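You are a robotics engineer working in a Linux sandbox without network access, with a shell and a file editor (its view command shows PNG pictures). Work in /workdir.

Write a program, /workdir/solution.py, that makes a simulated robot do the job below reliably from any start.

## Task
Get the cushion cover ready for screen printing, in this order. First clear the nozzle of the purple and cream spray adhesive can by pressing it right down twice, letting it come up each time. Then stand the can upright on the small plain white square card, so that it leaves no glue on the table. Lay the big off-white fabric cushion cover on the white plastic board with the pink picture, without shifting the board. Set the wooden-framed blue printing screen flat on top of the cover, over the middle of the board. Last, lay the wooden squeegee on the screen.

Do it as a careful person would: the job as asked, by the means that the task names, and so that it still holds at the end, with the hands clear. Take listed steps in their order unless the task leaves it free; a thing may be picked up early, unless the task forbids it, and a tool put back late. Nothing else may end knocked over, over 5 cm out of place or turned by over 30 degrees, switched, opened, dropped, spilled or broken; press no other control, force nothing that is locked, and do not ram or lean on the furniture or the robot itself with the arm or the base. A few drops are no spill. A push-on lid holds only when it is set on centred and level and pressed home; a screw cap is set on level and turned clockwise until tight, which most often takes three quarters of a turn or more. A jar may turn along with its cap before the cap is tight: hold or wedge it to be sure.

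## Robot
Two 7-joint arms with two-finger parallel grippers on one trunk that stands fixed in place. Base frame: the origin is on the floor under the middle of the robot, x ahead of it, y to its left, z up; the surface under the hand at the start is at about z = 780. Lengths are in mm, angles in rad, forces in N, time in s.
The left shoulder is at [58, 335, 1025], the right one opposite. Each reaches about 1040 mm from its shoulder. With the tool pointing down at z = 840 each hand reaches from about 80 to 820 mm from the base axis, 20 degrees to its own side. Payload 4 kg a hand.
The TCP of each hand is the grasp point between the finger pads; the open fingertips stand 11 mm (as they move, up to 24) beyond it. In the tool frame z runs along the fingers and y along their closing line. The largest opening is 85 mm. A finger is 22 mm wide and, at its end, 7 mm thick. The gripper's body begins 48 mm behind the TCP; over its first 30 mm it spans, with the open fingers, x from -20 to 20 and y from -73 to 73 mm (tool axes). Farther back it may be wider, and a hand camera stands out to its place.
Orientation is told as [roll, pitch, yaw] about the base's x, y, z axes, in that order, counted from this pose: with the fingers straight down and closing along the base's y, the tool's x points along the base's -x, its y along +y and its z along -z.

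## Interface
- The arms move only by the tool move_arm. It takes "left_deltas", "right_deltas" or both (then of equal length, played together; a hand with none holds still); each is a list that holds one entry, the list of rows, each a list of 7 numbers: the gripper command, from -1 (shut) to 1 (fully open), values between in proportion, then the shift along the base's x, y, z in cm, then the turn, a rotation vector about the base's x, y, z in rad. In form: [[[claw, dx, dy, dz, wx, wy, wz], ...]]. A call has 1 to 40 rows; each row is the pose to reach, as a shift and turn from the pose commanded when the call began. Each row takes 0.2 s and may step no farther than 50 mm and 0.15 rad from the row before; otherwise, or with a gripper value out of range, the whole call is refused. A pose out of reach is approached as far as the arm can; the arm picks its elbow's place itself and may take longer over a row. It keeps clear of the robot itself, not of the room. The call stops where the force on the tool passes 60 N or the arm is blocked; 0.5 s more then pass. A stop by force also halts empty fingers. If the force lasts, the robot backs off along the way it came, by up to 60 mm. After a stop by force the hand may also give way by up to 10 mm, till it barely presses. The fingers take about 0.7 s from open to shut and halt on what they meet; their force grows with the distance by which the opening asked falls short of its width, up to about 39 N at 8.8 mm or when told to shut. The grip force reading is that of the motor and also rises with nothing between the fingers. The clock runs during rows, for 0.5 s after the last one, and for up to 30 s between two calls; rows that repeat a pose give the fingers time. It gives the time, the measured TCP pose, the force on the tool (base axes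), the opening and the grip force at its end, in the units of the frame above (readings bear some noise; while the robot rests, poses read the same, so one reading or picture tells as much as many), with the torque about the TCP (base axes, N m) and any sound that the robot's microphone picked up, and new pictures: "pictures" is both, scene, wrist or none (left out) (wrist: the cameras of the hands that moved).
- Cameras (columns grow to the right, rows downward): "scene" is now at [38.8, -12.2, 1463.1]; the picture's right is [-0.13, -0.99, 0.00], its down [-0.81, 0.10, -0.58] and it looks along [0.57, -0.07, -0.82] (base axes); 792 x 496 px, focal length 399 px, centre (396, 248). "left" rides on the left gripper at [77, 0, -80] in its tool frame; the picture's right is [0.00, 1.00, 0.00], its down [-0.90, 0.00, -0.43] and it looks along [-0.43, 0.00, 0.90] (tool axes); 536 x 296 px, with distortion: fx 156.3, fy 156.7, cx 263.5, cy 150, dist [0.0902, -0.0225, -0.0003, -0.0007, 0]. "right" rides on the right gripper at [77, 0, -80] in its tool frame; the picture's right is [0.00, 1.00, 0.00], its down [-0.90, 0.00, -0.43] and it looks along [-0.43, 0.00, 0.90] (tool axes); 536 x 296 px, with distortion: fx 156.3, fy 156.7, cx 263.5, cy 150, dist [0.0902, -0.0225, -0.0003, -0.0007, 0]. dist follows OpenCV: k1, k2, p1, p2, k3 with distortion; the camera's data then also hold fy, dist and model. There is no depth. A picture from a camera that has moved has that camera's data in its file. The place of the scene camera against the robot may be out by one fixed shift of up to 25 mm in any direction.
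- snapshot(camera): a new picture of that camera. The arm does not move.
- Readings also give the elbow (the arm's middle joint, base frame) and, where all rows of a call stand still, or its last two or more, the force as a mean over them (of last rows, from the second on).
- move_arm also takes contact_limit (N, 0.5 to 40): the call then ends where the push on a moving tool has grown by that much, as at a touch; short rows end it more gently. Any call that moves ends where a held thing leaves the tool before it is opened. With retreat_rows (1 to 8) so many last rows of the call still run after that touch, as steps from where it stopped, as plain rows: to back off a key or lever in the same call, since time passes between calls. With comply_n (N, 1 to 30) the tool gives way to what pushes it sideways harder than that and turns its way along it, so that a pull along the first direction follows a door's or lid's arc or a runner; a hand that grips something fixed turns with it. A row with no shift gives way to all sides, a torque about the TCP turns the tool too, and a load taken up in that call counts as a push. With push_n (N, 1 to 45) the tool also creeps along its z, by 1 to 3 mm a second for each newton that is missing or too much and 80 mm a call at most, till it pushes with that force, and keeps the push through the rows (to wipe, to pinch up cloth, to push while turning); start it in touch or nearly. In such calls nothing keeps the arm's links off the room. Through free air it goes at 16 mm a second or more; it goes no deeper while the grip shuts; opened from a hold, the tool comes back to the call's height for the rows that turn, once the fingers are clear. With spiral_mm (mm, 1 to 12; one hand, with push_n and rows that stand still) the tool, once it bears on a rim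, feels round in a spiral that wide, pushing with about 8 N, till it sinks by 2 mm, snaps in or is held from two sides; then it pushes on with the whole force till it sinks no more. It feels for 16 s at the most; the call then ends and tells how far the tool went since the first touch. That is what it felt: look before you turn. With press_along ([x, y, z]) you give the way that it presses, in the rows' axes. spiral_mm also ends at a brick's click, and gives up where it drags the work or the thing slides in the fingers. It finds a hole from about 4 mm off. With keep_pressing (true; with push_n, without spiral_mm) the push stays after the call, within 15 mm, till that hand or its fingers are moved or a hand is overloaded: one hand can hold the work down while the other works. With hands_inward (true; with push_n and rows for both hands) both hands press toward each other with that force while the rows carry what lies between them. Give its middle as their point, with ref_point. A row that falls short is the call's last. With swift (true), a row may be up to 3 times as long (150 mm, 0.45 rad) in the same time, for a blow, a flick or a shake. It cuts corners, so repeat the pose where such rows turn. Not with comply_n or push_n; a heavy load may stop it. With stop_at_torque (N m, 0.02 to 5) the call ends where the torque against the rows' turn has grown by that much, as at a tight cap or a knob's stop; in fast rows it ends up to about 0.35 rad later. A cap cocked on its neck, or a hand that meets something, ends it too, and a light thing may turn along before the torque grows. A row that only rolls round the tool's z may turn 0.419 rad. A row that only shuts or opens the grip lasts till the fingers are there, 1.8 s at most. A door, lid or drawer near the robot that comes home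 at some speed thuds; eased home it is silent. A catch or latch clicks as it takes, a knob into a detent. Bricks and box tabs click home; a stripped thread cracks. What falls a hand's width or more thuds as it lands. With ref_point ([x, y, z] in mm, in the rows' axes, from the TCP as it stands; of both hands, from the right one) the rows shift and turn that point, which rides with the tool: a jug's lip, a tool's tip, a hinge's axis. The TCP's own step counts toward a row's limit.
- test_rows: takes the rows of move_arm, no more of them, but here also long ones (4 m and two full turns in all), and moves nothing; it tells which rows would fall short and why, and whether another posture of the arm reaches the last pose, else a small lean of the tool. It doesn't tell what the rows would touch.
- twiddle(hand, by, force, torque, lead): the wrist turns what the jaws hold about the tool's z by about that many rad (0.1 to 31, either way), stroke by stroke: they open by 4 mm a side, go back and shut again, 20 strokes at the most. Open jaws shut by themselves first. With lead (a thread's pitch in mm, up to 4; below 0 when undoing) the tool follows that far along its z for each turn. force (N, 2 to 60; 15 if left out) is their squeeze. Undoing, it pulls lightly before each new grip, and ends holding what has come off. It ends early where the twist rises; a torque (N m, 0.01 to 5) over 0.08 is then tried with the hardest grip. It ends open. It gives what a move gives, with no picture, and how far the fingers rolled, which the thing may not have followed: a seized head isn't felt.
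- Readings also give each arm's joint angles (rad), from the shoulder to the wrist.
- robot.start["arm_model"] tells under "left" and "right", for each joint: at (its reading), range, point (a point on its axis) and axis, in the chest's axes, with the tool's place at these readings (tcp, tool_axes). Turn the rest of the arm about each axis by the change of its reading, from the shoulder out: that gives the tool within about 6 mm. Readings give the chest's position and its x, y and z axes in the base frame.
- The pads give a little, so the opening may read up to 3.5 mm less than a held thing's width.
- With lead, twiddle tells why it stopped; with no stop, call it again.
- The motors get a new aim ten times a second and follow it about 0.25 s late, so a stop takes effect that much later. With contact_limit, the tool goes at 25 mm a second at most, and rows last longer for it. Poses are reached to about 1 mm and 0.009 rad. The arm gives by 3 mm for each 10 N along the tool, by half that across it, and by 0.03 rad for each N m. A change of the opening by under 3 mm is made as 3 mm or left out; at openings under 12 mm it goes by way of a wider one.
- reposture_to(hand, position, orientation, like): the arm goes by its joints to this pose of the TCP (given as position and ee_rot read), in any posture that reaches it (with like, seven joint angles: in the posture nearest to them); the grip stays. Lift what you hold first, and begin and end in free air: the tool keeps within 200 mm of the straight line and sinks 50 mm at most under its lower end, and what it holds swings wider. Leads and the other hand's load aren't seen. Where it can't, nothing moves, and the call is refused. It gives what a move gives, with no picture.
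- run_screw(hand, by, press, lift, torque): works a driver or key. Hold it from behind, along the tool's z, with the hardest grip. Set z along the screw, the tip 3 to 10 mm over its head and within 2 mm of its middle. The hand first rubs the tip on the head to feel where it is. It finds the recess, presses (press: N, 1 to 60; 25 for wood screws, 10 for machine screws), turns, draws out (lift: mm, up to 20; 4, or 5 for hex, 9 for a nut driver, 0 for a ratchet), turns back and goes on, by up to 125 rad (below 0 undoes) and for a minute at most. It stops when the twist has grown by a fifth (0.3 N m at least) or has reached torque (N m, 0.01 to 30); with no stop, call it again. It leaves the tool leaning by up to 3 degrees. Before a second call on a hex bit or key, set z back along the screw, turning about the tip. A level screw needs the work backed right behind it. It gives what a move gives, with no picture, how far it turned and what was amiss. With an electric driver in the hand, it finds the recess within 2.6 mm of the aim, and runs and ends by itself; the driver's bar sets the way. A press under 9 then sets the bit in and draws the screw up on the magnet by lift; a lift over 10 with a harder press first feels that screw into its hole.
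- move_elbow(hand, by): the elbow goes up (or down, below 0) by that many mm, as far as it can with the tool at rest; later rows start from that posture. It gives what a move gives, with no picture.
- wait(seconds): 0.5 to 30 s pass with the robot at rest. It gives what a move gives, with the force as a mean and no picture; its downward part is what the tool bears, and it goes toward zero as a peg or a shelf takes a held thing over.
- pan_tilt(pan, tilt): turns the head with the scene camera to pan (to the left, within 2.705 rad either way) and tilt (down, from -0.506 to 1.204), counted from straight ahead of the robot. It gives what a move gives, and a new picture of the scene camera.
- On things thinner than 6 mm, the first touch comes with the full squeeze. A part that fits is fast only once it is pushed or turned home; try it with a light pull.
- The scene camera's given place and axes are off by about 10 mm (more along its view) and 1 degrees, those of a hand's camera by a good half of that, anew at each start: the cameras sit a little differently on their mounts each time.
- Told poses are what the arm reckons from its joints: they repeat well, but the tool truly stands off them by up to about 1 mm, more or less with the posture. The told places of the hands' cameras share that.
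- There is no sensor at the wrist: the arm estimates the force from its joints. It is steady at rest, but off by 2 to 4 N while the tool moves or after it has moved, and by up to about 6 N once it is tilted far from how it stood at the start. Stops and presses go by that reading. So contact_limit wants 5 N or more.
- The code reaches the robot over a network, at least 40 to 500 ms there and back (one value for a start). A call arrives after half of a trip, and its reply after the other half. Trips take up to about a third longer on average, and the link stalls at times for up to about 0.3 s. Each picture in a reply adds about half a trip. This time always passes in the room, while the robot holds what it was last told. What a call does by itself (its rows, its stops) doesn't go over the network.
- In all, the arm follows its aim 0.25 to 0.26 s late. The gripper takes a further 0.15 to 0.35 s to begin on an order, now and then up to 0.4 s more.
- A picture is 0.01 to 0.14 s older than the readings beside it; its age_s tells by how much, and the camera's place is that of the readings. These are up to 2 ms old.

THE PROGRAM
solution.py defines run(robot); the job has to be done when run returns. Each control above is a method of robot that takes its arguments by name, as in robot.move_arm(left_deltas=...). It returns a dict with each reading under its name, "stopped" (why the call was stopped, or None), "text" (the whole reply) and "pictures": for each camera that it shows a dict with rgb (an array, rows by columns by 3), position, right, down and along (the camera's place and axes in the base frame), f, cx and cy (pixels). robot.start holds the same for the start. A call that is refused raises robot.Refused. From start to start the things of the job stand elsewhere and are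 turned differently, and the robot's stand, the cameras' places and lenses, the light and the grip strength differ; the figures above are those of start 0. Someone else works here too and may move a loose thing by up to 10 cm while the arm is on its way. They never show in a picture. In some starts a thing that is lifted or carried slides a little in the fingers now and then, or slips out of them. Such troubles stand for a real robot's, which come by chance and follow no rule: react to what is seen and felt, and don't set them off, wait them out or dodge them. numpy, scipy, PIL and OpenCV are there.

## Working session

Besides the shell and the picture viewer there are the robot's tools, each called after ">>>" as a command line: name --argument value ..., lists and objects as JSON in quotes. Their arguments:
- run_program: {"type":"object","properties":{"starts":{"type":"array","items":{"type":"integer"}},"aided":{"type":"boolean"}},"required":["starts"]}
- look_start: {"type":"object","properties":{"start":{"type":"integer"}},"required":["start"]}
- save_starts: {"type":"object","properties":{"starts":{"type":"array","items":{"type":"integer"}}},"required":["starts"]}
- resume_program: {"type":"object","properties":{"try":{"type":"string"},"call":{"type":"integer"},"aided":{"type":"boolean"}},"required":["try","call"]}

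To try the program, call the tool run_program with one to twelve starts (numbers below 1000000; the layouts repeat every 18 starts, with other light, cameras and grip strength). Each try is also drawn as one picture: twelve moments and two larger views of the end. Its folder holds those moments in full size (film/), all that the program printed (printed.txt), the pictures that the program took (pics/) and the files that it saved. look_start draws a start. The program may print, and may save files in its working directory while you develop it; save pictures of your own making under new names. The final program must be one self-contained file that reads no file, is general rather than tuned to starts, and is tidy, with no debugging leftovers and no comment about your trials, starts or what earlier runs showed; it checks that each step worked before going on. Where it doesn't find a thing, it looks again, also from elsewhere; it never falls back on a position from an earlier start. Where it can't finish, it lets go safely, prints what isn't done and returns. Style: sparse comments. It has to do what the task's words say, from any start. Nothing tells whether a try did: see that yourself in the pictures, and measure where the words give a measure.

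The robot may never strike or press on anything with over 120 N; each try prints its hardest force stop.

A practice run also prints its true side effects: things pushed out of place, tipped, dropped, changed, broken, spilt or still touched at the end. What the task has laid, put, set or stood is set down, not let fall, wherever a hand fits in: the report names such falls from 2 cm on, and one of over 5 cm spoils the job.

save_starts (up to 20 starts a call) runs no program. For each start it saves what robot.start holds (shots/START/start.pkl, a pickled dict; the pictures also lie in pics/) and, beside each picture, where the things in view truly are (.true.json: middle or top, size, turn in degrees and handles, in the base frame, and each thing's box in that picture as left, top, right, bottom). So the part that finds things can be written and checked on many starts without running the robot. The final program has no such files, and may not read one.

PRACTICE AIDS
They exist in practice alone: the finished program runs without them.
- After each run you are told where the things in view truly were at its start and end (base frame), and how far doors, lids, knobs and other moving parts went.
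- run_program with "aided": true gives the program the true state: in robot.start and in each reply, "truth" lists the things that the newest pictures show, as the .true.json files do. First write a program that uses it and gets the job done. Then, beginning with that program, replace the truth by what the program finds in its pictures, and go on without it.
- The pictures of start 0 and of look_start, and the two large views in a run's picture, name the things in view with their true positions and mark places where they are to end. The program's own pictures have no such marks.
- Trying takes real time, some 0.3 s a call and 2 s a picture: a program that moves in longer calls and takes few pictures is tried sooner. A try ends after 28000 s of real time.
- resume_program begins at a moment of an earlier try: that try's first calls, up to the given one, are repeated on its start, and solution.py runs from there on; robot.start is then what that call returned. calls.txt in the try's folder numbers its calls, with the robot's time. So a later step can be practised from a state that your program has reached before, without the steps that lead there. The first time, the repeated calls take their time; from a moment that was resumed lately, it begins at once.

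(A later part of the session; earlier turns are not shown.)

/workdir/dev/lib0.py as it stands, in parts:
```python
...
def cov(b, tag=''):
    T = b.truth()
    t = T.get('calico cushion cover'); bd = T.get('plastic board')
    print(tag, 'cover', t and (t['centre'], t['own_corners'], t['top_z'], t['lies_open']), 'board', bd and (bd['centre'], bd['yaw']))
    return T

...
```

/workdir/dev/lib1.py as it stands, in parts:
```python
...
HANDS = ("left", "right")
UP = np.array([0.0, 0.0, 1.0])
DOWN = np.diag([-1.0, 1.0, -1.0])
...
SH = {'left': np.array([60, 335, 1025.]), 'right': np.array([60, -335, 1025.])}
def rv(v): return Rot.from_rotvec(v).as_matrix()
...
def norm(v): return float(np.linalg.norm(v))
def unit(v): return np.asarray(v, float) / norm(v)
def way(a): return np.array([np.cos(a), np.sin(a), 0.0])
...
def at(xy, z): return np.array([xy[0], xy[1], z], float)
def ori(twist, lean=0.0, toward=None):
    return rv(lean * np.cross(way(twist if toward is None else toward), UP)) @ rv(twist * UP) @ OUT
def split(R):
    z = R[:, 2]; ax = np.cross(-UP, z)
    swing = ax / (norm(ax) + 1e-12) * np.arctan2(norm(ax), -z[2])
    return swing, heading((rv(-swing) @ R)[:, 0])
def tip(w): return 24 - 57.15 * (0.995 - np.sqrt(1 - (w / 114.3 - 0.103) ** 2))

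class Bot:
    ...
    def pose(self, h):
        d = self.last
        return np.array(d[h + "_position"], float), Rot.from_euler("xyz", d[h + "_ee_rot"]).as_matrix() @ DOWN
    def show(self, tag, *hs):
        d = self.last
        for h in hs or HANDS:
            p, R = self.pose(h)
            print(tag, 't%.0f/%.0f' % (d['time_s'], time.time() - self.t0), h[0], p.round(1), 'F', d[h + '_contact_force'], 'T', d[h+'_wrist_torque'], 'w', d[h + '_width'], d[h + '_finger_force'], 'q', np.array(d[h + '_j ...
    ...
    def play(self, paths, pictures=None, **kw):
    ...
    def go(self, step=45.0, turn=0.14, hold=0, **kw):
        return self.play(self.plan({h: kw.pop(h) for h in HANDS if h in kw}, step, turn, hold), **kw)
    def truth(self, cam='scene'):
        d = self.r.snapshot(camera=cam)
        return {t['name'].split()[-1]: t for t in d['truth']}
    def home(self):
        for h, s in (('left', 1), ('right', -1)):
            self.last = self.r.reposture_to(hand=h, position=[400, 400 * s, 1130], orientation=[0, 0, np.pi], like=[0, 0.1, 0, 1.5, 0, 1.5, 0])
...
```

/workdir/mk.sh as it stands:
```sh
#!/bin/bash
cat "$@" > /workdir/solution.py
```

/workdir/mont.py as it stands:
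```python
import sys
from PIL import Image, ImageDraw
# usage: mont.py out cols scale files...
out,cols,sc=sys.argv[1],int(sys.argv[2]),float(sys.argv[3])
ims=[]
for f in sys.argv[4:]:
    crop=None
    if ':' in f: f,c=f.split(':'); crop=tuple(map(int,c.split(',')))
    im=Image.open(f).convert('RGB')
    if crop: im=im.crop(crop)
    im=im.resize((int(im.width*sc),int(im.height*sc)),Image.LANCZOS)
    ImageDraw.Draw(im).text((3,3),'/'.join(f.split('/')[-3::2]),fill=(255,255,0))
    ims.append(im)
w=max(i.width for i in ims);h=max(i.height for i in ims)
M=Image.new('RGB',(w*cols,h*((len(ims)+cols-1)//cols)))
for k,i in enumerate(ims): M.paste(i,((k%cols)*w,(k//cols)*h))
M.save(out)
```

>>> run_program --starts '[0,13]' --aided true

```text
start 0: the program ran to its end; ended at 93 s after 34 calls; force stops 0; side effects: none; picture: runs/007_start0/film.png
truly, at the start (base frame, mm): spray nozzle middle [784.0, 55.0, 1009.0], slid to -0.0 (shut 0.0, open 3.0); spray adhesive can middle [784.0, 55.0, 888.0], turned -113.0 degrees; test card middle [983.0, -60.0, 781.0], turned 106.0 degrees; calico cushion cover middle [483.0, -464.0, 781.0], its own corners [[726.0, -703.0, 782.0], [727.0, -233.0, 781.0], [240.0, -233.0, 782.0], [239.0, -700.0, 782.0]], 100% lying open; plastic board middle [446.0, -48.0, 781.0], turned -101.0 degrees; printing screen middle [399.0, 346.0, 791.0], turned -1.0 degrees; squeegee middle [690.0, 244.0, 791.0], turned 90.0 degrees
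truly, at the end (base frame, mm): spray nozzle middle [983.0, -58.0, 1010.0], slid to -0.0 (shut 0.0, open 3.0); spray adhesive can middle [983.0, -58.0, 890.0], turned -125.0 degrees; test card middle [983.0, -60.0, 781.0], turned 106.0 degrees; calico cushion cover middle [483.0, -464.0, 781.0], its own corners [[726.0, -703.0, 782.0], [727.0, -233.0, 781.0], [240.0, -233.0, 781.0], [239.0, -700.0, 782.0]], 100% lying open; plastic board middle [449.0, -51.0, 781.0], turned -102.0 degrees; printing screen middle [401.0, 342.0, 791.0], turned -1.0 degrees; squeegee middle [692.0, 244.0, 791.0], turned 90.0 degrees
truly, parts that move: spray nozzle slides from 0 (shut) to 3 (open) mm: -0 at the start, -0 to -0 on the way, -0 at the end
22, 0.32] w 0.0 31.1 q [ 1.1  1.9  2.1  1.7 -3.1  1.   0.9]  
up t34/41 r [ 776.3   52.2 1029.6] F [1.2, 0.7, -2.2] T [-0.18, -0.38, 0.09] w 0.0 30.7 q [ 1.1  1.9  2.1  1.7 -3.1  1.   0.9]  
press2 t35/44 r [ 777.4   51.7 1032.2] F [0.7, 1.7, -1.6] T [-0.2, -0.06, 0.09] w 0.0 31.2 q [ 1.   2.   2.2  1.7 -3.1  1.   0.7] stopped in row 3 (right hand): the arm w 
omething, up to 32 N
chest position: [0.1, 0.2, 1025.0]
chest axes: [[1.0, 0.0, 0.0001], [0.0, 1.0, 0.0], [-0.0001, 0.0, 1.0]]
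head pan, tilt: [-0.127, 0.955]
stops so far: 1
stopped in row 3 (right hand): the arm was blocked (forearm on something outside); the commanded pose is now the measured one
up t36/46 r [ 776.4   51.2 1040.7] F [1.6, 1.1, -2.1] T [-0.25, -0.2, 0.18] w 0.0 30.8 q [ 1.1  2.   2.2  1.7 -3.1  1.   0.8]  
([784.0, 55.0, 888.0], -113.0, 0, [780.0, 997.0])
grip t43/55 r [784.1  54.7 919.2] F [0.7, 0.4, -0.3] T [-0.2, 0.03, 0.26] w 64.8 37.7 q [ 1.1  1.8  1.8  1.6 -2.9  1.   1.1]  
carried t46/59 r [982.9 -60.4 940. ] F [0.7, 1.5, -7.0] T [-0.09, -0.28, 0.02] w 64.8 37.8 q [ 0.7  1.7  1.8  1.  -2.8  0.6  1. ]  
down t49/62 r [983.1 -59.6 920.8] F [1.3, 0.6, -3.6] T [-0.13, -0.11, 0.35] w 64.8 38.3 q [ 0.7  1.7  1.8  0.9 -2.8  0.6  1. ] stopped in row 9 (right hand): the force 
back t54/67 r [ 400.1 -334.4 1129.6] F [0.6, -0.1, 1.0] T [-0.03, 0.23, 0.05] w 85.2 0.1 q [ 1.   0.7  2.1  1.6 -0.6  1.9  0.9]  
([983.0, -58.0, 890.0], -125.0, 0, [781.0, 998.0])
sgrip t60/75 l [402.  518.7 809.1] F [0.9, 0.7, 1.1] T [-0.45, 0.12, -0.31] w 28.0 38.5 q [-0.5  0.6  0.1  2.  -0.1  0.6  0.6]  
slift t63/81 l [402.1 519.7 869.7] F [0.8, 0.5, -4.3] T [0.71, 0.14, -0.11] w 28.0 38.5 q [-0.4  0.4  0.1  2.  -0.   0.8  0.6]  
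[([401.0, 344.0, 847.0], -1.0, 1, [831.0, 863.0])]
([401.0, 344.0, 847.0], -1.0, 1, [831.0, 863.0])
sdown t70/95 l [402.1 518.3 809.7] F [0.6, 0.8, -1.0] T [0.15, -0.03, -0.05] w 28.0 38.5 q [-0.5  0.6  0.1  2.  -0.1  0.6  0.6]  
sq t80/117 l [680.  243.3 870.5] F [0.6, 1.3, 0.1] T [-0.14, -0.03, -0.08] w 85.2 0.1 q [ 0.1  0.9 -0.2  1.   0.2  1.2  1.3]  
sq t84/124 l [679.6 243.8 807.3] F [1.4, 0.3, -0.6] T [0.0, 0.25, 0.02] w 85.2 0.1 q [ 0.1  1.  -0.2  1.1  0.2  1.1  1.3]  
sqgrip t86/131 l [679.6 243.7 807.7] F [1.5, 0.3, -0.4] T [0.05, 0.23, 0.0] w 68.8 38.6 q [ 0.1  1.  -0.2  1.1  0.2  1.1  1.3]  
sqlift t89/139 l [680.  244.4 870.3] F [1.5, 0.6, -1.0] T [-0.14, 0.2, 0.0] w 68.8 38.4 q [ 0.1  0.9 -0.2  1.   0.2  1.2  1.4]  
[([692.0, 245.0, 853.0], 90.0, 81, [834.0, 873.0])]

start 13: the program ran to its end; ended at 92 s after 34 calls; force stops 0; side effects: test card was pushed out of place; spray button was pressed out of turn; picture: runs/007_start13/film.png
truly, at the start (base frame, mm): spray nozzle middle [803.0, 121.0, 1009.0], slid to -0.0 (shut 0.0, open 3.0); spray adhesive can middle [803.0, 121.0, 888.0], turned 6.0 degrees; test card middle [1007.0, -10.0, 781.0], turned -156.0 degrees; calico cushion cover middle [533.0, -314.0, 781.0], its own corners [[776.0, -553.0, 782.0], [777.0, -83.0, 781.0], [291.0, -83.0, 782.0], [289.0, -550.0, 782.0]], 100% lying open; plastic board middle [546.0, 134.0, 781.0], turned 90.0 degrees; printing screen middle [467.0, 519.0, 791.0], turned -172.0 degrees; squeegee middle [740.0, 394.0, 791.0], turned 90.0 degrees
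truly, at the end (base frame, mm): spray nozzle middle [975.0, -7.0, 1009.0], slid to -0.0 (shut 0.0, open 3.0); spray adhesive can middle [975.0, -7.0, 888.0], turned 6.0 degrees; test card middle [1103.0, -87.0, 781.0], turned -141.0 degrees; calico cushion cover middle [533.0, -314.0, 781.0], its own corners [[776.0, -553.0, 782.0], [777.0, -83.0, 781.0], [291.0, -83.0, 782.0], [289.0, -550.0, 782.0]], 100% lying open; plastic board middle [546.0, 134.0, 781.0], turned 90.0 degrees; printing screen middle [464.0, 518.0, 791.0], turned -172.0 degrees; squeegee middle [742.0, 396.0, 791.0], turned 90.0 degrees
truly, parts that move: spray nozzle slides from 0 (shut) to 3 (open) mm: -0 at the start, -0 to 2.5 on the way, -0 at the end
 turn about the tool's z of: [6.109, -6.109]
chest position: [-0.4, -0.1, 1024.6]
chest axes: [[1.0, 0.0, 0.0004], [0.0, 1.0, 0.0001], [-0.0004, -0.0001, 1.0]]
head pan, tilt: [0.117, 0.885]
heard: click
SHORT right [  0.02   0.18 -13.1 ] [-0.    0.01  0.  ] []
up t34/48 r [ 796.2  117.  1026.9] F [2.4, 0.3, 2.1] T [0.24, 0.56, 0.26] w 0.0 21.0 q [ 0.1  1.2 -1.   1.4  0.  -0.8  0.9]  
([803.0, 121.0, 889.0], 5.0, 0, [780.0, 997.0])
grip t40/57 r [803.3 120.7 920.7] F [2.3, 1.8, 2.8] T [0.15, 0.56, 0.19] w 64.1 30.7 q [ 0.1  1.3 -0.9  1.4 -0.2 -0.7  1. ]  
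carried t44/62 r [1007.7  -10.5  943.6] F [2.4, 1.0, 3.6] T [0.26, 0.67, 0.22] w 66.1 29.2 q [ 0.2  1.4 -0.7  0.6 -0.6 -0.2  1.2]  
down t45/64 r [1007.6  -10.4  943.5] F [3.5, 1.7, 0.4] T [0.2, 0.52, 0.11] w 65.5 28.6 q [ 0.2  1.4 -0.7  0.6 -0.5 -0.2  1.1] stopped in row 5 (right hand): the force 
back t52/71 r [ 399.  -334.7 1129.6] F [0.2, 0.6, 1.1] T [0.03, 0.04, -0.2] w 85.3 0.1 q [ 0.7  0.1  0.7  1.5 -0.   1.6  0.1]  
([975.0, -7.0, 888.0], 6.0, 0, [780.0, 997.0])
sgrip t59/81 l [599.1 537.8 809.5] F [-1.1, 1.5, 1.7] T [-0.16, -0.47, -0.23] w 28.1 31.0 q [-0.2  0.9  0.4  1.3 -0.3  1.  -1.1]  
slift t62/86 l [598.8 537.8 869.4] F [0.0, 2.3, -3.0] T [-0.4, -0.55, -0.22] w 28.1 31.4 q [-0.2  0.8  0.4  1.3 -0.3  1.1 -1.1]  
[([464.0, 519.0, 848.0], -172.0, 1, [833.0, 863.0])]
([463.0, 519.0, 848.0], -172.0, 1, [833.0, 863.0])
sdown t68/100 l [598.9 537.4 809.9] F [1.7, 2.0, -0.5] T [-0.6, 0.19, 0.0] w 28.1 31.0 q [-0.2  0.9  0.4  1.3 -0.3  1.  -1.1]  
SHORT left [-55.7  -7.   18.2] [0.3  0.84 0.96] ['left hand out of reach, approached as far as the arm can: row 16 (row 16: joint 4 at its end (1 is at the shoulder); short by 5.0 mm and 0.087 rad)']
SHORT left [-45.5  41.5  42.6] [0.54 0.96 0.81] ['left hand out of reach, approached as far as the arm can: row 1 (row 1: joint 4 at its end (1 is at the shoulder); short by 5.0 mm and 0.087 rad)']
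sq t79/126 l [730.3 395.2 870.1] F [-0.5, 2.3, -0.3] T [-0.51, -0.14, -0.16] w 85.3 0.1 q [-0.1  1.1 -0.1  0.7  0.1  1.4  1.6]  
sq t83/133 l [729.8 392.8 807.3] F [0.3, 1.7, -0.3] T [-0.24, 0.08, 0.08] w 85.3 0.1 q [-0.1  1.1 -0.1  0.8  0.1  1.2  1.6]  
sqgrip t85/139 l [729.8 392.8 807.9] F [0.6, 1.4, -0.4] T [-0.31, 0.06, 0.13] w 68.7 31.1 q [-0.1  1.1 -0.1  0.8  0.1  1.3  1.6]  
sqlift t88/147 l [729.8 393.7 869.5] F [-0.7, 0.8, -2.5] T [-0.05, -0.12, -0.19] w 68.7 30.5 q [-0.1  1.1 -0.1  0.7  0.1  1.4  1.6]  
[([741.0, 396.0, 853.0], 90.0, 82, [833.0, 872.0])]
```

```bash
cd /workdir; for r in runs/007_start0 runs/007_start13; do grep -E '^(look|over|press|up|SHORT|heard)' $r/printed.txt | head -16| cut -c1-220; ls $r/pics/*.png | xargs -n1 basename | tr '\n' ' '; echo; done; A=runs/007_start0; B=runs/007_start13;  python3 mont.py view/a.png 3 0.67 $A/pics/004_scene.png $A/pics/005_scene.png $B/pics/005_scene.png $A/pics/016_scene.png $B/pics/016_scene.png $B/pics/004_scene.png 2>&1 | tail -1
```

```text
look t22/24 r [ 696.     8.7 1060.1] F [0.6, -0.5, -2.1] T [-0.27, -0.24, 0.29] w 85.2 0.1 q [ 1.1  0.9  1.   2.  -3.1  1.1  2.4]  
over t26/31 r [ 776.5   51.7 1036.4] F [1.2, -0.5, -0.6] T [-0.17, -0.14, 0.41] w 0.0 31.4 q [ 1.2  1.7  1.8  1.7 -3.1  1.   1.3]  
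press t28/33 r [ 776.4   51.6 1036.7] F [1.1, -0.6, -0.7] T [-0.15, -0.13, 0.44] w 0.0 31.1 q [ 1.2  1.7  1.8  1.7 -3.1  1.   1.3]  
press t29/34 r [ 776.4   51.7 1034.6] F [0.6, 0.0, -1.2] T [-0.15, -0.18, 0.37] w 0.0 30.6 q [ 1.2  1.7  1.8  1.7 -3.1  1.   1.3]  
press t30/36 r [ 776.3   51.9 1031.1] F [1.1, 0.6, -2.2] T [-0.1, -0.26, 0.26] w 0.0 30.5 q [ 1.2  1.8  1.9  1.7 -3.1  1.   1.1]  
press t33/39 r [ 776.7   52.1 1027.7] F [1.9, 0.2, -1.7] T [-0.16, -0.22, 0.32] w 0.0 31.1 q [ 1.1  1.9  2.1  1.7 -3.1  1.   0.9]  
up t34/41 r [ 776.3   52.2 1029.6] F [1.2, 0.7, -2.2] T [-0.18, -0.38, 0.09] w 0.0 30.7 q [ 1.1  1.9  2.1  1.7 -3.1  1.   0.9]  
press2 t35/44 r [ 777.4   51.7 1032.2] F [0.7, 1.7, -1.6] T [-0.2, -0.06, 0.09] w 0.0 31.2 q [ 1.   2.   2.2  1.7 -3.1  1.   0.7] stopped in row 3 (right hand): the arm w 
up t36/46 r [ 776.4   51.2 1040.7] F [1.6, 1.1, -2.1] T [-0.25, -0.2, 0.18] w 0.0 30.8 q [ 1.1  2.   2.2  1.7 -3.1  1.   0.8]  
000_left.png 000_right.png 000_scene.png 005_scene.png 006_right.png 006_scene.png 007_right.png 007_scene.png 016_scene.png 017_right.png 018_right.png 020_right.png 020_scene.png 024_scene.png 025_left.png 028_left.png 028_scene.png 030_scene.png 034_left.png 035_left.png 036_left.png 038_left.png 039_left.png 041_left.png 041_scene.png 
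look t21/25 r [ 718.4   68.7 1060.7] F [3.2, 0.9, 0.3] T [0.1, 0.63, 0.22] w 85.3 0.0 q [-0.1  1.1 -1.1  1.8 -0.  -1.   0.9]  
over t23/28 r [ 796.5  116.9 1034.8] F [2.7, 0.5, -0.5] T [0.14, 0.39, 0.16] w 0.0 25.3 q [ 0.   1.2 -1.   1.4  0.  -0.8  0.9]  
press t25/31 r [ 796.3  116.2 1026.8] F [3.7, 0.6, 0.9] T [0.29, 0.51, 0.24] w 0.0 21.2 q [ 0.   1.3 -1.   1.4  0.  -0.9  0.9]  
press t27/33 r [ 796.3  116.2 1026.7] F [3.3, 0.4, 4.2] T [0.29, 0.5, 0.25] w 0.0 20.3 q [ 0.   1.3 -1.   1.4  0.  -0.9  0.9]  
press t28/34 r [ 796.2  116.2 1026.5] F [2.8, 0.8, 6.9] T [0.31, 0.49, 0.21] w 0.0 20.4 q [ 0.   1.3 -1.   1.4  0.  -0.9  0.9]  
press t29/36 r [ 796.5  116.3 1025.8] F [2.6, 0.7, 8.1] T [0.33, 0.47, 0.21] w 0.0 21.0 q [ 0.   1.3 -1.   1.4  0.  -0.9  0.9]  
up t31/39 r [ 795.   116.6 1026.9] F [3.6, 1.4, 0.8] T [0.28, 0.58, 0.2] w 0.0 21.1 q [ 0.   1.2 -1.   1.4  0.  -0.8  0.9]  
SHORT right [ 0.52  0.48 14.1 ] [ 0.   -0.01 -0.  ] []
press2 t33/45 r [ 796.7  117.3 1024.1] F [1.6, 0.1, 12.0] T [0.17, 0.5, 0.35] w 0.0 21.0 q [ 0.1  1.3 -1.   1.4  0.  -0.9  0.9]  [('heard', 'click')]
heard: click
SHORT right [  0.02   0.18 -13.1 ] [-0.    0.01  0.  ] []
up t34/48 r [ 796.2  117.  1026.9] F [2.4, 0.3, 2.1] T [0.24, 0.56, 0.26] w 0.0 21.0 q [ 0.1  1.2 -1.   1.4  0.  -0.8  0.9]  
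SHORT left [-55.7  -7.   18.2] [0.3  0.84 0.96] ['left hand out of reach, approached as far as the arm can: row 16 (row 16: joint 4 at its end (1 is at the shoulder); short by 5.0 mm and 0.087 rad)']
SHORT left [-45.5  41.5  42.6] [0.54 0.96 0.81] ['left hand out of reach, approached as far as the arm can: row 1 (row 1: joint 4 at its end (1 is at the shoulder); short by 5.0 mm and 0.087 rad)']
000_left.png 000_right.png 000_scene.png 005_scene.png 006_right.png 006_scene.png 007_right.png 007_scene.png 017_scene.png 018_right.png 019_right.png 021_right.png 021_scene.png 025_scene.png 026_left.png 029_left.png 029_scene.png 031_scene.png 034_left.png 036_left.png 037_left.png 038_left.png 040_left.png 041_left.png 041_scene.png 
FileNotFoundError: [Errno 2] No such file or directory: 'runs/007_start0/pics/004_scene.png'
```

```bash
cd /workdir; A=runs/007_start0/pics; B=runs/007_start13/pics; c=:128,0,664,296;  python3 mont.py view/a.png 3 1 $A/006_scene.png$c $A/016_scene.png$c $B/021_scene.png$c $A/006_right.png $A/017_right.png $B/021_right.png $A/034_left.png $A/035_left.png $A/039_left.png 2>&1 | tail -1
```

```text
(no output)
```

View /workdir/view/a.png

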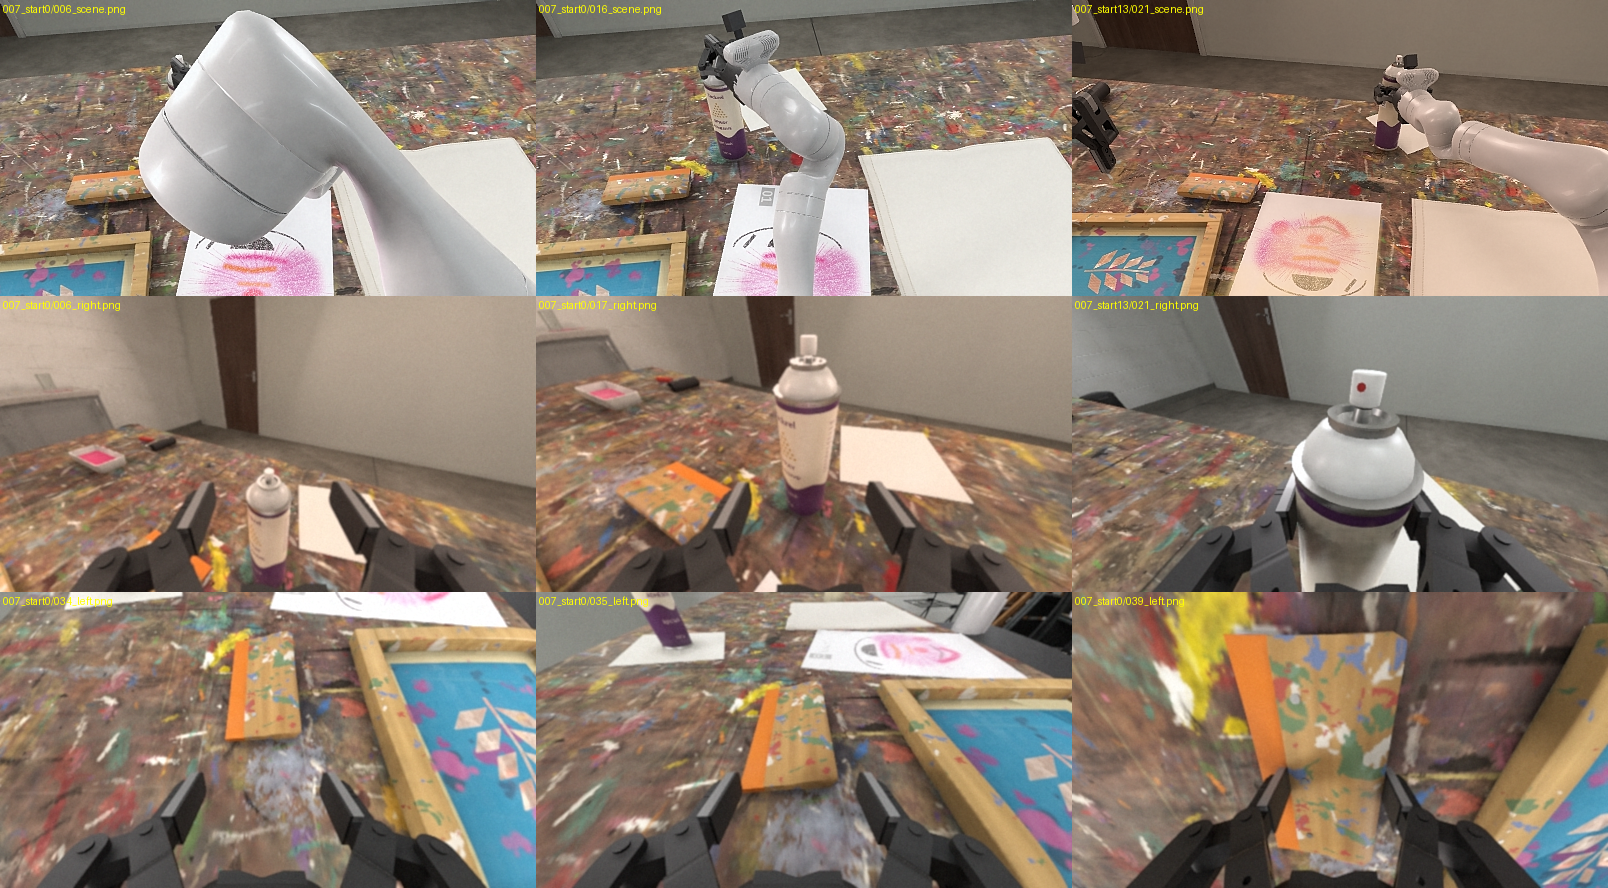

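```bash
cd /workdir; A=runs/007_start0/pics; B=runs/007_start13/pics; python3 mont.py view/a.png 3 1 $A/018_right.png $A/020_right.png $A/020_scene.png:300,20,568,168 $B/019_right.png $B/021_right.png $B/021_scene.png:350,30,618,178; grep -A3 -E '^up t34' runs/007_start13/printed.txt | cut -c1-200; cat runs/007_start13/calls.txt | sed -n 12,22p
```

```text
up t34/48 r [ 796.2  117.  1026.9] F [2.4, 0.3, 2.1] T [0.24, 0.56, 0.26] w 0.0 21.0 q [ 0.1  1.2 -1.   1.4  0.  -0.8  0.9]  
([803.0, 121.0, 889.0], 5.0, 0, [780.0, 997.0])
grip t40/57 r [803.3 120.7 920.7] F [2.3, 1.8, 2.8] T [0.15, 0.56, 0.19] w 64.1 30.7 q [ 0.1  1.3 -0.9  1.4 -0.2 -0.7  1. ]  
carried t44/62 r [1007.7  -10.5  943.6] F [2.4, 1.0, 3.6] T [0.26, 0.67, 0.22] w 66.1 29.2 q [ 0.2  1.4 -0.7  0.6 -0.6 -0.2  1.2]  
12 34.4 s move_arm
13 34.6 s snapshot
14 36.6 s move_arm
15 40.3 s move_arm
16 43.5 s move_arm
17 45.4 s move_arm
18 52.1 s move_arm
19 52.4 s snapshot
20 56.4 s move_arm
21 59.0 s move_arm
22 61.9 s move_arm
```

View /workdir/view/a.png

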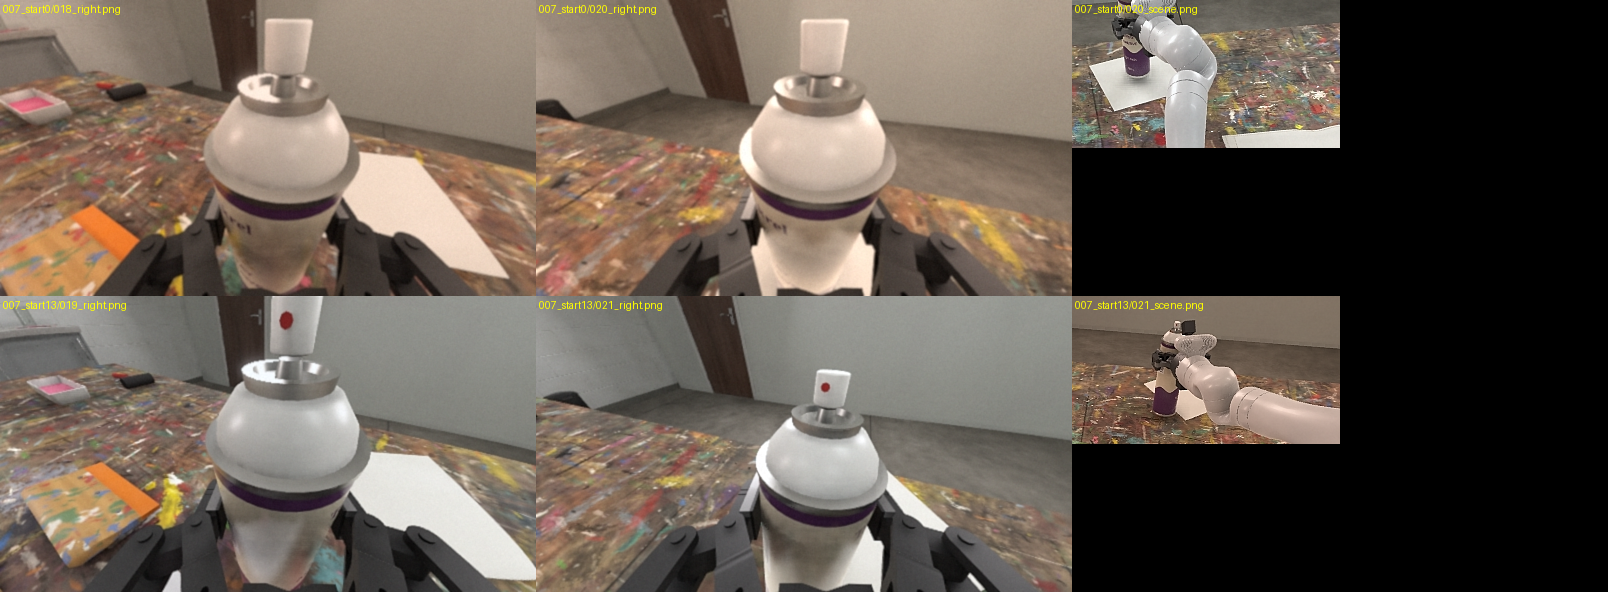

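```bash
cd /workdir; cat > dev/k0.py <<'E'
import pickle,numpy as np
from scipy.spatial.transform import Rotation as Rot
np.set_printoptions(precision=3,suppress=True,linewidth=200)
for s in (0,14):
  d=pickle.load(open(f'shots/{s}/start.pkl','rb'))
  for h in ('left','right'):
    m=d['arm_model'][h]; R=np.eye(3);t=np.zeros(3);P=[];A=[]
    for i in range(7):
        p=np.array(m['point'][i]);a=np.array(m['axis'][i]);a/=np.linalg.norm(a)
        P.append(R@p+t);A.append(R@a)
        Q=Rot.from_rotvec(a*(0-m['at'][i])).as_matrix()
        t=t+R@(p-Q@p);R=R@Q
    print(s,h,np.array(P).round(1).tolist(),np.array(A).round(2).tolist(),R@m['tcp']+t,(R@np.array(m['tool_axes']).T).round(3).tolist())
for s in range(18):
  d=pickle.load(open(f'shots/{s}/start.pkl','rb'))
  print(s,d['left_joint angles'][6],d['right_joint angles'][6],d['left_ee_rot'],d['right_ee_rot'],d['pictures']['scene']['position'],d['pictures']['scene']['f'],d['pictures']['left']['f'],d['pictures']['left']['rgb'].shape)
E
python3 dev/k0.py
```

```text
0 left [[60.0, 330.0, -128.4], [60.0, 335.4, -0.0], [60.0, 341.7, 210.4], [59.9, 335.4, 420.8], [59.9, 329.0, 629.2], [60.0, 328.9, 735.2], [60.0, 328.6, 902.6]] [[0.0, 0.0, -1.0], [-0.0, 1.0, 0.0], [-0.0, -0.0, 1.0], [-0.0, 1.0, 0.0], [-0.0, 0.0, 1.0], [-0.0, 1.0, -0.0], [-0.0, 0.0, 1.0]] [  60.078  328.571 1044.658] [[-1.0, 0.0, -0.0], [-0.0, -1.0, 0.0], [-0.0, 0.0, 1.0]]
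0 right [[60.0, -330.0, -128.4], [60.0, -335.4, -0.0], [60.0, -341.8, 210.4], [60.1, -335.4, 420.8], [60.0, -329.0, 629.2], [60.1, -328.8, 735.1], [60.1, -328.6, 902.5]] [[0.0, 0.0, 1.0], [-0.0, 1.0, 0.0], [-0.0, 0.0, -1.0], [0.0, 1.0, -0.0], [-0.0, -0.0, -1.0], [-0.0, 1.0, -0.0], [0.0, -0.0, -1.0]] [  60.133 -328.557 1044.614] [[-1.0, -0.0, -0.0], [0.0, -1.0, 0.0], [-0.0, 0.0, 1.0]]
14 left [[60.0, 330.0, -128.4], [60.0, 335.4, 0.0], [60.0, 341.7, 210.4], [60.0, 335.4, 420.8], [60.1, 329.0, 629.2], [60.1, 328.8, 735.2], [60.2, 328.7, 902.7]] [[0.0, 0.0, -1.0], [0.0, 1.0, 0.0], [-0.0, -0.0, 1.0], [-0.0, 1.0, -0.0], [0.0, 0.0, 1.0], [-0.0, 1.0, 0.0], [-0.0, -0.0, 1.0]] [  60.189  328.628 1044.678] [[-1.0, 0.0, -0.0], [-0.0, -1.0, -0.0], [-0.0, -0.0, 1.0]]
14 right [[60.0, -330.0, -128.4], [60.0, -335.4, 0.0], [60.0, -341.7, 210.4], [60.0, -335.3, 420.8], [60.0, -329.0, 629.2], [60.0, -328.7, 735.1], [60.0, -328.6, 902.5]] [[0.0, 0.0, 1.0], [0.0, 1.0, 0.0], [0.0, -0.0, -1.0], [0.0, 1.0, 0.0], [0.0, 0.0, -1.0], [0.0, 1.0, -0.0], [0.0, -0.0, -1.0]] [  60.004 -328.642 1044.647] [[-1.0, -0.0, -0.0], [0.0, -1.0, 0.0], [-0.0, 0.0, 1.0]]
0 2.662 2.461 [0.0, -0.002, 0.0] [0.0, 0.002, -0.002] [  38.8  -12.2 1463.1] 399.4 156.3 (296, 536, 3)
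1 2.965 2.468 [-0.002, 0.0, -0.002] [0.0, 0.0, 0.002] [  39.5   12.6 1463.8] 366.7 156.3 (296, 536, 3)
2 2.861 2.421 [0.0, 0.0, 0.0] [0.0, 0.0, 0.0] [  40.2    3.7 1463.8] 298.2 156.3 (296, 536, 3)
3 2.536 2.412 [0.0, -0.002, 0.0] [0.0, -0.002, 0.0] [  40.2   -2.4 1463.7] 343.1 156.3 (296, 536, 3)
4 -2.627 2.492 [0.002, 0.0, 0.0] [0.002, 0.0, 0.002] [  38.6   23.5 1465. ] 338.3 156.3 (296, 536, 3)
5 2.894 2.429 [0.0, 0.0, 0.002] [0.0, 0.0, 0.0] [  49.1   14.3 1475.4] 334.0 156.3 (296, 536, 3)
6 2.955 2.431 [0.0, 0.002, 0.004] [0.001, 0.0, 0.001] [  48.1   13.3 1473.9] 356.4 156.3 (296, 536, 3)
7 2.869 2.505 [0.0, 0.0, 0.0] [0.002, -0.002, 0.0] [  42.2   22.3 1468.8] 338.0 156.3 (296, 536, 3)
8 2.82 2.438 [0.0, -0.002, 0.0] [0.0, 0.0, 0.0] [  39.4    9.2 1463.3] 354.6 156.3 (296, 536, 3)
9 2.953 2.452 [0.0, 0.0, 0.0] [0.0, 0.0, 0.002] [  41.9   11.2 1466.3] 372.0 156.3 (296, 536, 3)
10 2.491 2.461 [0.0, 0.0, -0.002] [0.0, 0.0, 0.0] [  39.6   -0.6 1463.1] 307.3 156.3 (296, 536, 3)
11 2.937 2.468 [-0.004, 0.0, 0.0] [0.0, -0.002, 0.0] [  40.4   16.4 1465.5] 369.7 156.3 (296, 536, 3)
12 2.641 2.513 [0.0, 0.0, -0.002] [0.0, 0.002, 0.0] [  47.4   -4.  1472.1] 335.5 156.3 (296, 536, 3)
13 2.897 2.41 [-0.002, 0.0, -0.002] [-0.002, 0.0, 0.002] [  45.1   11.8 1470. ] 394.9 156.3 (296, 536, 3)
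14 2.55 -2.609 [0.002, 0.002, 0.002] [0.0, 0.0, 0.002] [  39.1   12.8 1463.4] 331.0 156.3 (296, 536, 3)
15 2.599 2.553 [-0.002, -0.002, 0.001] [0.0, 0.0, 0.0] [  33.8   -6.1 1457.6] 305.6 156.3 (296, 536, 3)
16 2.576 -2.299 [0.0, 0.0, 0.0] [0.002, 0.002, 0.0] [  46.8    4.2 1471.3] 305.4 156.3 (296, 536, 3)
17 2.642 2.471 [-0.003, 0.002, -0.002] [0.0, 0.0, 0.0] [  47.2   11.3 1472.6] 307.3 156.3 (296, 536, 3)
```

>>> save_starts --starts '[19,37,55,73,91,109,32,50,23,41,21,22,34,52,28,31]'

```text
shots/19: start.pkl, pics/000_scene.true.json, pics/000_right.true.json, pics/000_left.true.json
shots/37: start.pkl, pics/000_scene.true.json, pics/000_right.true.json, pics/000_left.true.json
shots/55: start.pkl, pics/000_scene.true.json, pics/000_right.true.json, pics/000_left.true.json
shots/73: start.pkl, pics/000_scene.true.json, pics/000_right.true.json, pics/000_left.true.json
shots/91: start.pkl, pics/000_scene.true.json, pics/000_right.true.json, pics/000_left.true.json
shots/109: start.pkl, pics/000_scene.true.json, pics/000_right.true.json, pics/000_left.true.json
shots/32: start.pkl, pics/000_scene.true.json, pics/000_right.true.json, pics/000_left.true.json
shots/50: start.pkl, pics/000_scene.true.json, pics/000_right.true.json, pics/000_left.true.json
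shots/23: start.pkl, pics/000_scene.true.json, pics/000_right.true.json, pics/000_left.true.json
shots/41: start.pkl, pics/000_scene.true.json, pics/000_right.true.json, pics/000_left.true.json
shots/21: start.pkl, pics/000_scene.true.json, pics/000_right.true.json, pics/000_left.true.json
shots/22: start.pkl, pics/000_scene.true.json, pics/000_right.true.json, pics/000_left.true.json
shots/34: start.pkl, pics/000_scene.true.json, pics/000_right.true.json, pics/000_left.true.json
shots/52: start.pkl, pics/000_scene.true.json, pics/000_right.true.json, pics/000_left.true.json
shots/28: start.pkl, pics/000_scene.true.json, pics/000_right.true.json, pics/000_left.true.json
shots/31: start.pkl, pics/000_scene.true.json, pics/000_right.true.json, pics/000_left.true.json
```

```bash
cd /workdir; cat > dev/kin.py <<'E'

UPPER, FORE, HAND = 420.8, 314.4, 309.5
LIMIT = np.array([3.05, 2.19, 3.05, 2.53, 3.05, 2.04, 3.05])
SIGN = {"left": np.array([-1, 1, 1, 1, 1, 1, 1]), "right": np.array([1, 1, -1, 1, -1, 1, -1])}
FLIP = np.diag([-1.0, -1.0, 1.0])

def rz(a):
    c, s = np.cos(a), np.sin(a)
    return np.array([[c, -s, 0], [s, c, 0], [0, 0, 1]])
def ry(a):
    c, s = np.cos(a), np.sin(a)
    return np.array([[c, 0, s], [0, 1, 0], [-s, 0, c]])
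def forward(h, q):
    a = np.asarray(q) * SIGN[h]
    R = rz(a[0]) @ ry(a[1]) @ rz(a[2])
    elbow = SH[h] + UPPER * R[:, 2]
    R = R @ ry(a[3])
    wrist = elbow + FORE * R[:, 2]
    R = R @ rz(a[4]) @ ry(a[5]) @ rz(a[6]) @ FLIP
    return elbow, wrist + HAND * R[:, 2], R
def zyz(M, sign):
    return np.array([np.arctan2(sign * M[1, 2], sign * M[0, 2]), sign * np.arccos(np.clip(M[2, 2], -1, 1)), np.arctan2(sign * M[2, 1], -sign * M[2, 0])])
def inverse(h, p, R, swivel=0.0):
    d = p - HAND * R[:, 2] - SH[h]
    r = norm(d)
    if not 255 < r < 728: return None
    u = d / r
    up = unit(UP - u[2] * u)
    along = (UPPER ** 2 - FORE ** 2 + r * r) / (2 * r)
    e1 = (along * u + np.sqrt(UPPER ** 2 - along ** 2) * (np.cos(swivel) * up + np.sin(swivel) * np.cross(up, u))) / UPPER
    e2 = (d - UPPER * e1) / FORE
    y = unit(np.cross(e1, e2))
    W = np.column_stack([np.cross(y, e2), y, e2]).T @ R @ FLIP
    a = np.r_[zyz(np.column_stack([np.cross(y, e1), y, e1]), 1), np.arccos(e1 @ e2), zyz(W, 1 if W[0, 2] > 0 else -1)]
    return a * SIGN[h] if (np.abs(a) < LIMIT - 0.04).all() else None
HAND_BALLS = np.array([[0, 0, -309, 50], [0, 0, -255, 47], [0, 0, -200, 47], [0, 0, -150, 47], [0, 0, -100, 42], [0, 40, -60, 33], [0, -40, -60, 33], [58, 25, -170, 25], [58, -25, -170, 25], [80, 0, -92, 30]], float)
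def balls(h, q, jaw=85.0):
    elbow, p, R = forward(h, q)
    wrist = p - HAND * R[:, 2]
    line = lambda a, b, n, r: np.c_[np.linspace(a, b, n), np.full(n, r)]
    own = np.r_[HAND_BALLS, [[0, s * (jaw / 2 + y), z, r] for s in (-1, 1) for y, z, r in ((4, 5, 12), (12, -25, 18))]]
    return np.r_[line(SH[h] - 240 * UP, SH[h], 5, 52), line(SH[h], elbow, 8, 55)[1:], line(elbow, wrist, 7, 48)[1:-1], np.c_[own[:, :3] @ R.T + p, own[:, 3]]]
def gap(A, B):
    return float((np.linalg.norm(A[:, None, :3] - B[None, :, :3], axis=2) - A[:, None, 3] - B[None, :, 3]).min())
E
cat > dev/k1.py <<'E'
exec(open('dev/lib1.py').read()); exec(open('dev/kin.py').read())
import json,pickle
d=pickle.load(open('shots/0/start.pkl','rb'))
for h in HANDS:
    e,p,R=forward(h,d[h+'_joint angles']); print(e,p,R.round(2).tolist(), inverse(h,p,R))
def T(s):
    T={}
    for c in ('scene','left','right'):
        for t in json.load(open(f'shots/{s}/pics/000_{c}.true.json'))['things']: T.setdefault(t['name'].split()[-1],t)
    return T
for s in range(18):
    if s==16: continue
    t=T(s); C=np.array(t['cover']['centre']); B=np.array(t['board']['centre'])
    out=[]
    for f in (0,.5,1):
        c=C+(B-C)*f
        pl=at(c+[205,197,0],830); pr=at(c+[-205,197,0],830)
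        best=None
        for ll in np.arange(0,1,.1):
            ql=inverse('left',pl,ori(-np.pi/4,ll))
            if ql is not None and ql[3]>0.45: break
        res=[]
        for lr in (0,.3,.6):
          for tw in (np.pi/4,np.pi/2,2.2):
            q=inverse('right',pr,ori(np.pi/4,lr,tw))
            if q is not None and q[3]>0.4: res.append((round(gap(balls('left',ql,10),balls('right',q,10))),lr,round(tw,1)))
        out.append((round(float(ll),1),res[0] if res else None,max(res) if res else None))
    print(s,out)
for s in (19,37,55,73,91,109,32,50,23,41,21,22,34,52,28,31): print(s,pickle.load(open(f'shots/{s}/start.pkl','rb'))['pictures']['scene']['f'],end='; ')
E
python3 dev/k1.py
```

```text
[ 139.04  366.94 1437.07] [ 415.73  223.94 1175.32] [[-1.0, -0.0, 0.0], [-0.0, 1.0, -0.0], [-0.0, -0.0, -1.0]] [0.3  0.14 0.   1.29 0.   1.71 2.84]
[ 125.79 -286.83 1437.82] [ 367.27  -90.96 1176.56] [[-1.0, -0.0, 0.0], [-0.0, 1.0, 0.0], [-0.0, 0.0, -1.0]] [ 0.67  0.19 -0.    1.22 -0.    1.72  2.47]
0 [(0.6, (184, 0.3, 2.2), (184, 0.6, 2.2)), (0.1, (127, 0, 0.8), (202, 0.6, 2.2)), (0.0, (27, 0, 0.8), (169, 0.6, 2.2))]
1 [(0.2, (175, 0, 0.8), (213, 0.6, 2.2)), (0.0, (97, 0, 0.8), (217, 0.6, 1.6)), (0.0, (-35, 0, 0.8), (72, 0.6, 2.2))]
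2 [(0.2, (175, 0, 0.8), (213, 0.6, 2.2)), (0.0, (102, 0, 0.8), (208, 0.6, 2.2)), (0.0, (-35, 0, 0.8), (28, 0.6, 2.2))]
3 [(0.6, (184, 0.6, 2.2), (184, 0.6, 2.2)), (0.0, (148, 0, 0.8), (214, 0.6, 2.2)), (0.0, (12, 0, 0.8), (87, 0.6, 2.2))]
4 [(0.1, (154, 0, 0.8), (211, 0.6, 2.2)), (0.0, (55, 0, 0.8), (157, 0.6, 2.2)), (0.0, (-71, 0, 0.8), (-17, 0.6, 2.2))]
5 [(0.5, (180, 0, 0.8), (193, 0.3, 2.2)), (0.1, (105, 0, 0.8), (220, 0.6, 1.6)), (0.0, (2, 0, 0.8), (155, 0.6, 2.2))]
6 [(0.3, (157, 0, 0.8), (215, 0.3, 1.6)), (0.0, (38, 0, 0.8), (167, 0.6, 1.6)), (0.0, (-68, 0, 0.8), (92, 0.6, 2.2))]
7 [(0.3, (157, 0, 0.8), (215, 0.3, 1.6)), (0.0, (38, 0, 0.8), (167, 0.6, 1.6)), (0.0, (-68, 0, 0.8), (92, 0.6, 2.2))]
8 [(0.3, (206, 0.6, 2.2), (206, 0.6, 2.2)), (0.0, (99, 0, 0.8), (192, 0.6, 2.2)), (0.0, (-15, 0, 0.8), (148, 0.6, 2.2))]
9 [(0.4, (170, 0, 0.8), (197, 0.6, 2.2)), (0.1, (76, 0, 0.8), (200, 0.6, 1.6)), (0.0, (-45, 0, 0.8), (116, 0.6, 2.2))]
10 [(0.2, (175, 0, 0.8), (213, 0.6, 2.2)), (0.0, (92, 0, 0.8), (212, 0.6, 1.6)), (0.0, (-65, 0, 0.8), (-4, 0.6, 2.2))]
11 [(0.3, (157, 0, 0.8), (215, 0.3, 1.6)), (0.0, (38, 0, 0.8), (167, 0.6, 1.6)), (0.0, (-68, 0, 0.8), (92, 0.6, 2.2))]
12 [(0.4, (170, 0, 0.8), (197, 0.6, 2.2)), (0.0, (63, 0, 0.8), (180, 0.6, 1.6)), (0.0, (-53, 0, 0.8), (115, 0.6, 2.2))]
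13 [(0.4, (148, 0, 0.8), (227, 0.6, 1.6)), (0.1, (35, 0, 0.8), (164, 0.6, 1.6)), (0.0, (-38, 0.3, 0.8), (77, 0.6, 1.6))]
14 [(0.1, (154, 0, 0.8), (211, 0.6, 2.2)), (0.0, (50, 0, 0.8), (161, 0.6, 2.2)), (0.0, (-85, 0.3, 0.8), (8, 0.6, 2.2))]
15 [(0.6, (184, 0.6, 2.2), (184, 0.6, 2.2)), (0.0, (155, 0, 0.8), (215, 0.6, 2.2)), (0.0, (53, 0, 0.8), (141, 0.6, 2.2))]
17 [(0.2, (175, 0, 0.8), (213, 0.6, 2.2)), (0.0, (93, 0, 0.8), (214, 0.6, 1.6)), (0.0, (-40, 0, 0.8), (75, 0.6, 2.2))]
19 346.0; 37 371.6; 55 361.3; 73 298.2; 91 347.6; 109 361.8; 32 371.7; 50 302.0; 23 302.4; 41 334.5; 21 344.9; 22 343.2; 34 299.5; 52 409.4; 28 296.9; 31 405.3; 
```

```bash
cd /workdir; cat > dev/e5.py <<'E'

def euler(R): return [float(a) for a in Rot.from_matrix(R @ DOWN).as_euler('xyz')]
def posture(h, p, R):
    for s in (0, .25, -.25, .5, -.5):
        q = inverse(h, p, R, s * SIGN[h][2])
        if q is not None: return q
def jump(b, h, p, R):
    q = posture(h, p, R)
    b.last = b.r.reposture_to(hand=h, position=[float(x) for x in p], orientation=euler(R), like=[float(x) for x in q])
def track(p0, R0, p1, swing, s):
    s0, t0 = split(R0)
    return p0 + s * (p1 - p0), rv(s0 + s * (swing - s0)) @ ori(t0)
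def options(h, p0, R0, p1, out):
    res = []
    for lean in np.arange(0, 1.3, .15):
        for a in (np.arange(12) * np.pi / 6 if lean else [0]):
            sw = lean * np.cross(way(a), UP); B = []
            for s in np.linspace(0, 1, 7):
                q = posture(h, *track(p0, R0, p1, sw, s))
                if q is None or (s > 0 and not 0.5 < q[3] < 2.4): break
                B.append(balls(h, q, 10))
            else:
                if gap(B[-1][:5], B[-1][17:]) > 15: res.append((lean * (1 + 0.6 * way(a) @ out), sw, B, (round(float(lean), 2), round(float(a), 1))))
    return sorted(res, key=lambda r: r[0])[:25]
VAR = {346.0: (55, 70, 5), 371.6: (70, 55, 5), 361.3: (90, 70, 5), 298.2: (55, 70, 10), 347.6: (40, 55, 5), 361.8: (70, 85, 5), 334.0: (55, 70, 5), 302.4: (70, 55, 5), 334.5: (70, 85, 8)}
def run(robot):
    b = Bot(robot)
    T = {t['name'].split()[-1]: t for t in robot.start['truth']}
    d_in, w, push = VAR[robot.start['pictures']['scene']['f']]
    C = at(T['cover']['centre'], 0); B = at(T['board']['centre'], 0)
    K = sorted([at(c, 0) for c in T['cover']['corners']], key=lambda c: -c[1])[:2]
    near, far = sorted(K, key=lambda c: c[0])
    two = B[0] < 420
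    G = {'left': (near, 3 * np.pi / 4), 'right': (far, np.pi / 4)} if two else {'left': (far, np.pi / 4), 'right': (near, 3 * np.pi / 4)}
    b.home()
    P = {}
    for h, (k, a) in G.items():
        out = way(a); held = k - d_in * out
        for lean in np.arange(0, 1, .05):
            R = ori(a - np.pi / 2, lean); q = posture(h, at(held + w / 2 * out, 850), R)
            if q is not None and q[3] > .4: break
        P[h] = (held, out, R, lean)
    def low(h, x):
        held, out, R, lean = P[h]
        return at(held + x / 2 * out, 782 + 11 * np.sin(lean)) - tip(x) * R[:, 2]
    for h in sorted(G, key=lambda h: -P[h][0][0]): jump(b, h, low(h, w) + 130 * UP, P[h][2])
    b.go(**{h: (low(h, w) + 3 * UP, P[h][2], w) for h in G}, step=30, hold=1)
    ws = [w] * 3 + list(np.linspace(w, 0, 7)[1:]) + [0] * 2
    b.play({h: [(low(h, x) + 1.5 * UP, P[h][2], x) for x in ws] for h in G}, push_n=push, press_along=[0, 0, -1], pictures='wrist'); b.show('pinch')
    S = {h: (b.pose(h)[0] + 45 * UP, P[h][2]) for h in G}
    O = {h: options(h, *S[h], S[h][0] + B - C, P[h][1]) for h in G}
    pairs = sorted(((l, r) for l in O['left'] for r in O['right']), key=lambda x: x[0][0] + x[1][0])
    for l, r in pairs:
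        g = min(gap(x, y) for x, y in zip(l[2], r[2]))
        if g > 30: break
    print('plan', (d_in, w, push), two, l[3], r[3], g)
    sw = {'left': l[1], 'right': r[1]}
    paths = {}
    for h in G:
        p0, R0 = S[h]; p1 = p0 + B - C
        paths[h] = [(p0 - z * UP, R0, 0) for z in (30, 15, 0)] + [(*track(p0, R0, p1, sw[h], s), 0) for s in np.linspace(0, 1, 19)[1:]]
        R1 = paths[h][-1][1]
        paths[h] += [(p1 - z * UP, R1, 0) for z in (12, 25, 38, 38)]
    b.play(paths, pictures='both'); b.show('end')
    b.go(**{h: [(None, None, 30)] * 3 + [(b.pose(h)[0] + 35 * P[h][1] + 5 * UP, None, 30), (b.pose(h)[0] + 35 * P[h][1] + 110 * UP, None, 30)] for h in G}, step=25, pictures='wrist')
    b.home(); t = b.truth()['cover']; print(t['centre'], t['top_z'], t['lies_open'], 'real', round(time.time() - b.t0))
E
./mk.sh dev/lib1.py dev/kin.py dev/e5.py
```

```text
(no output)
```

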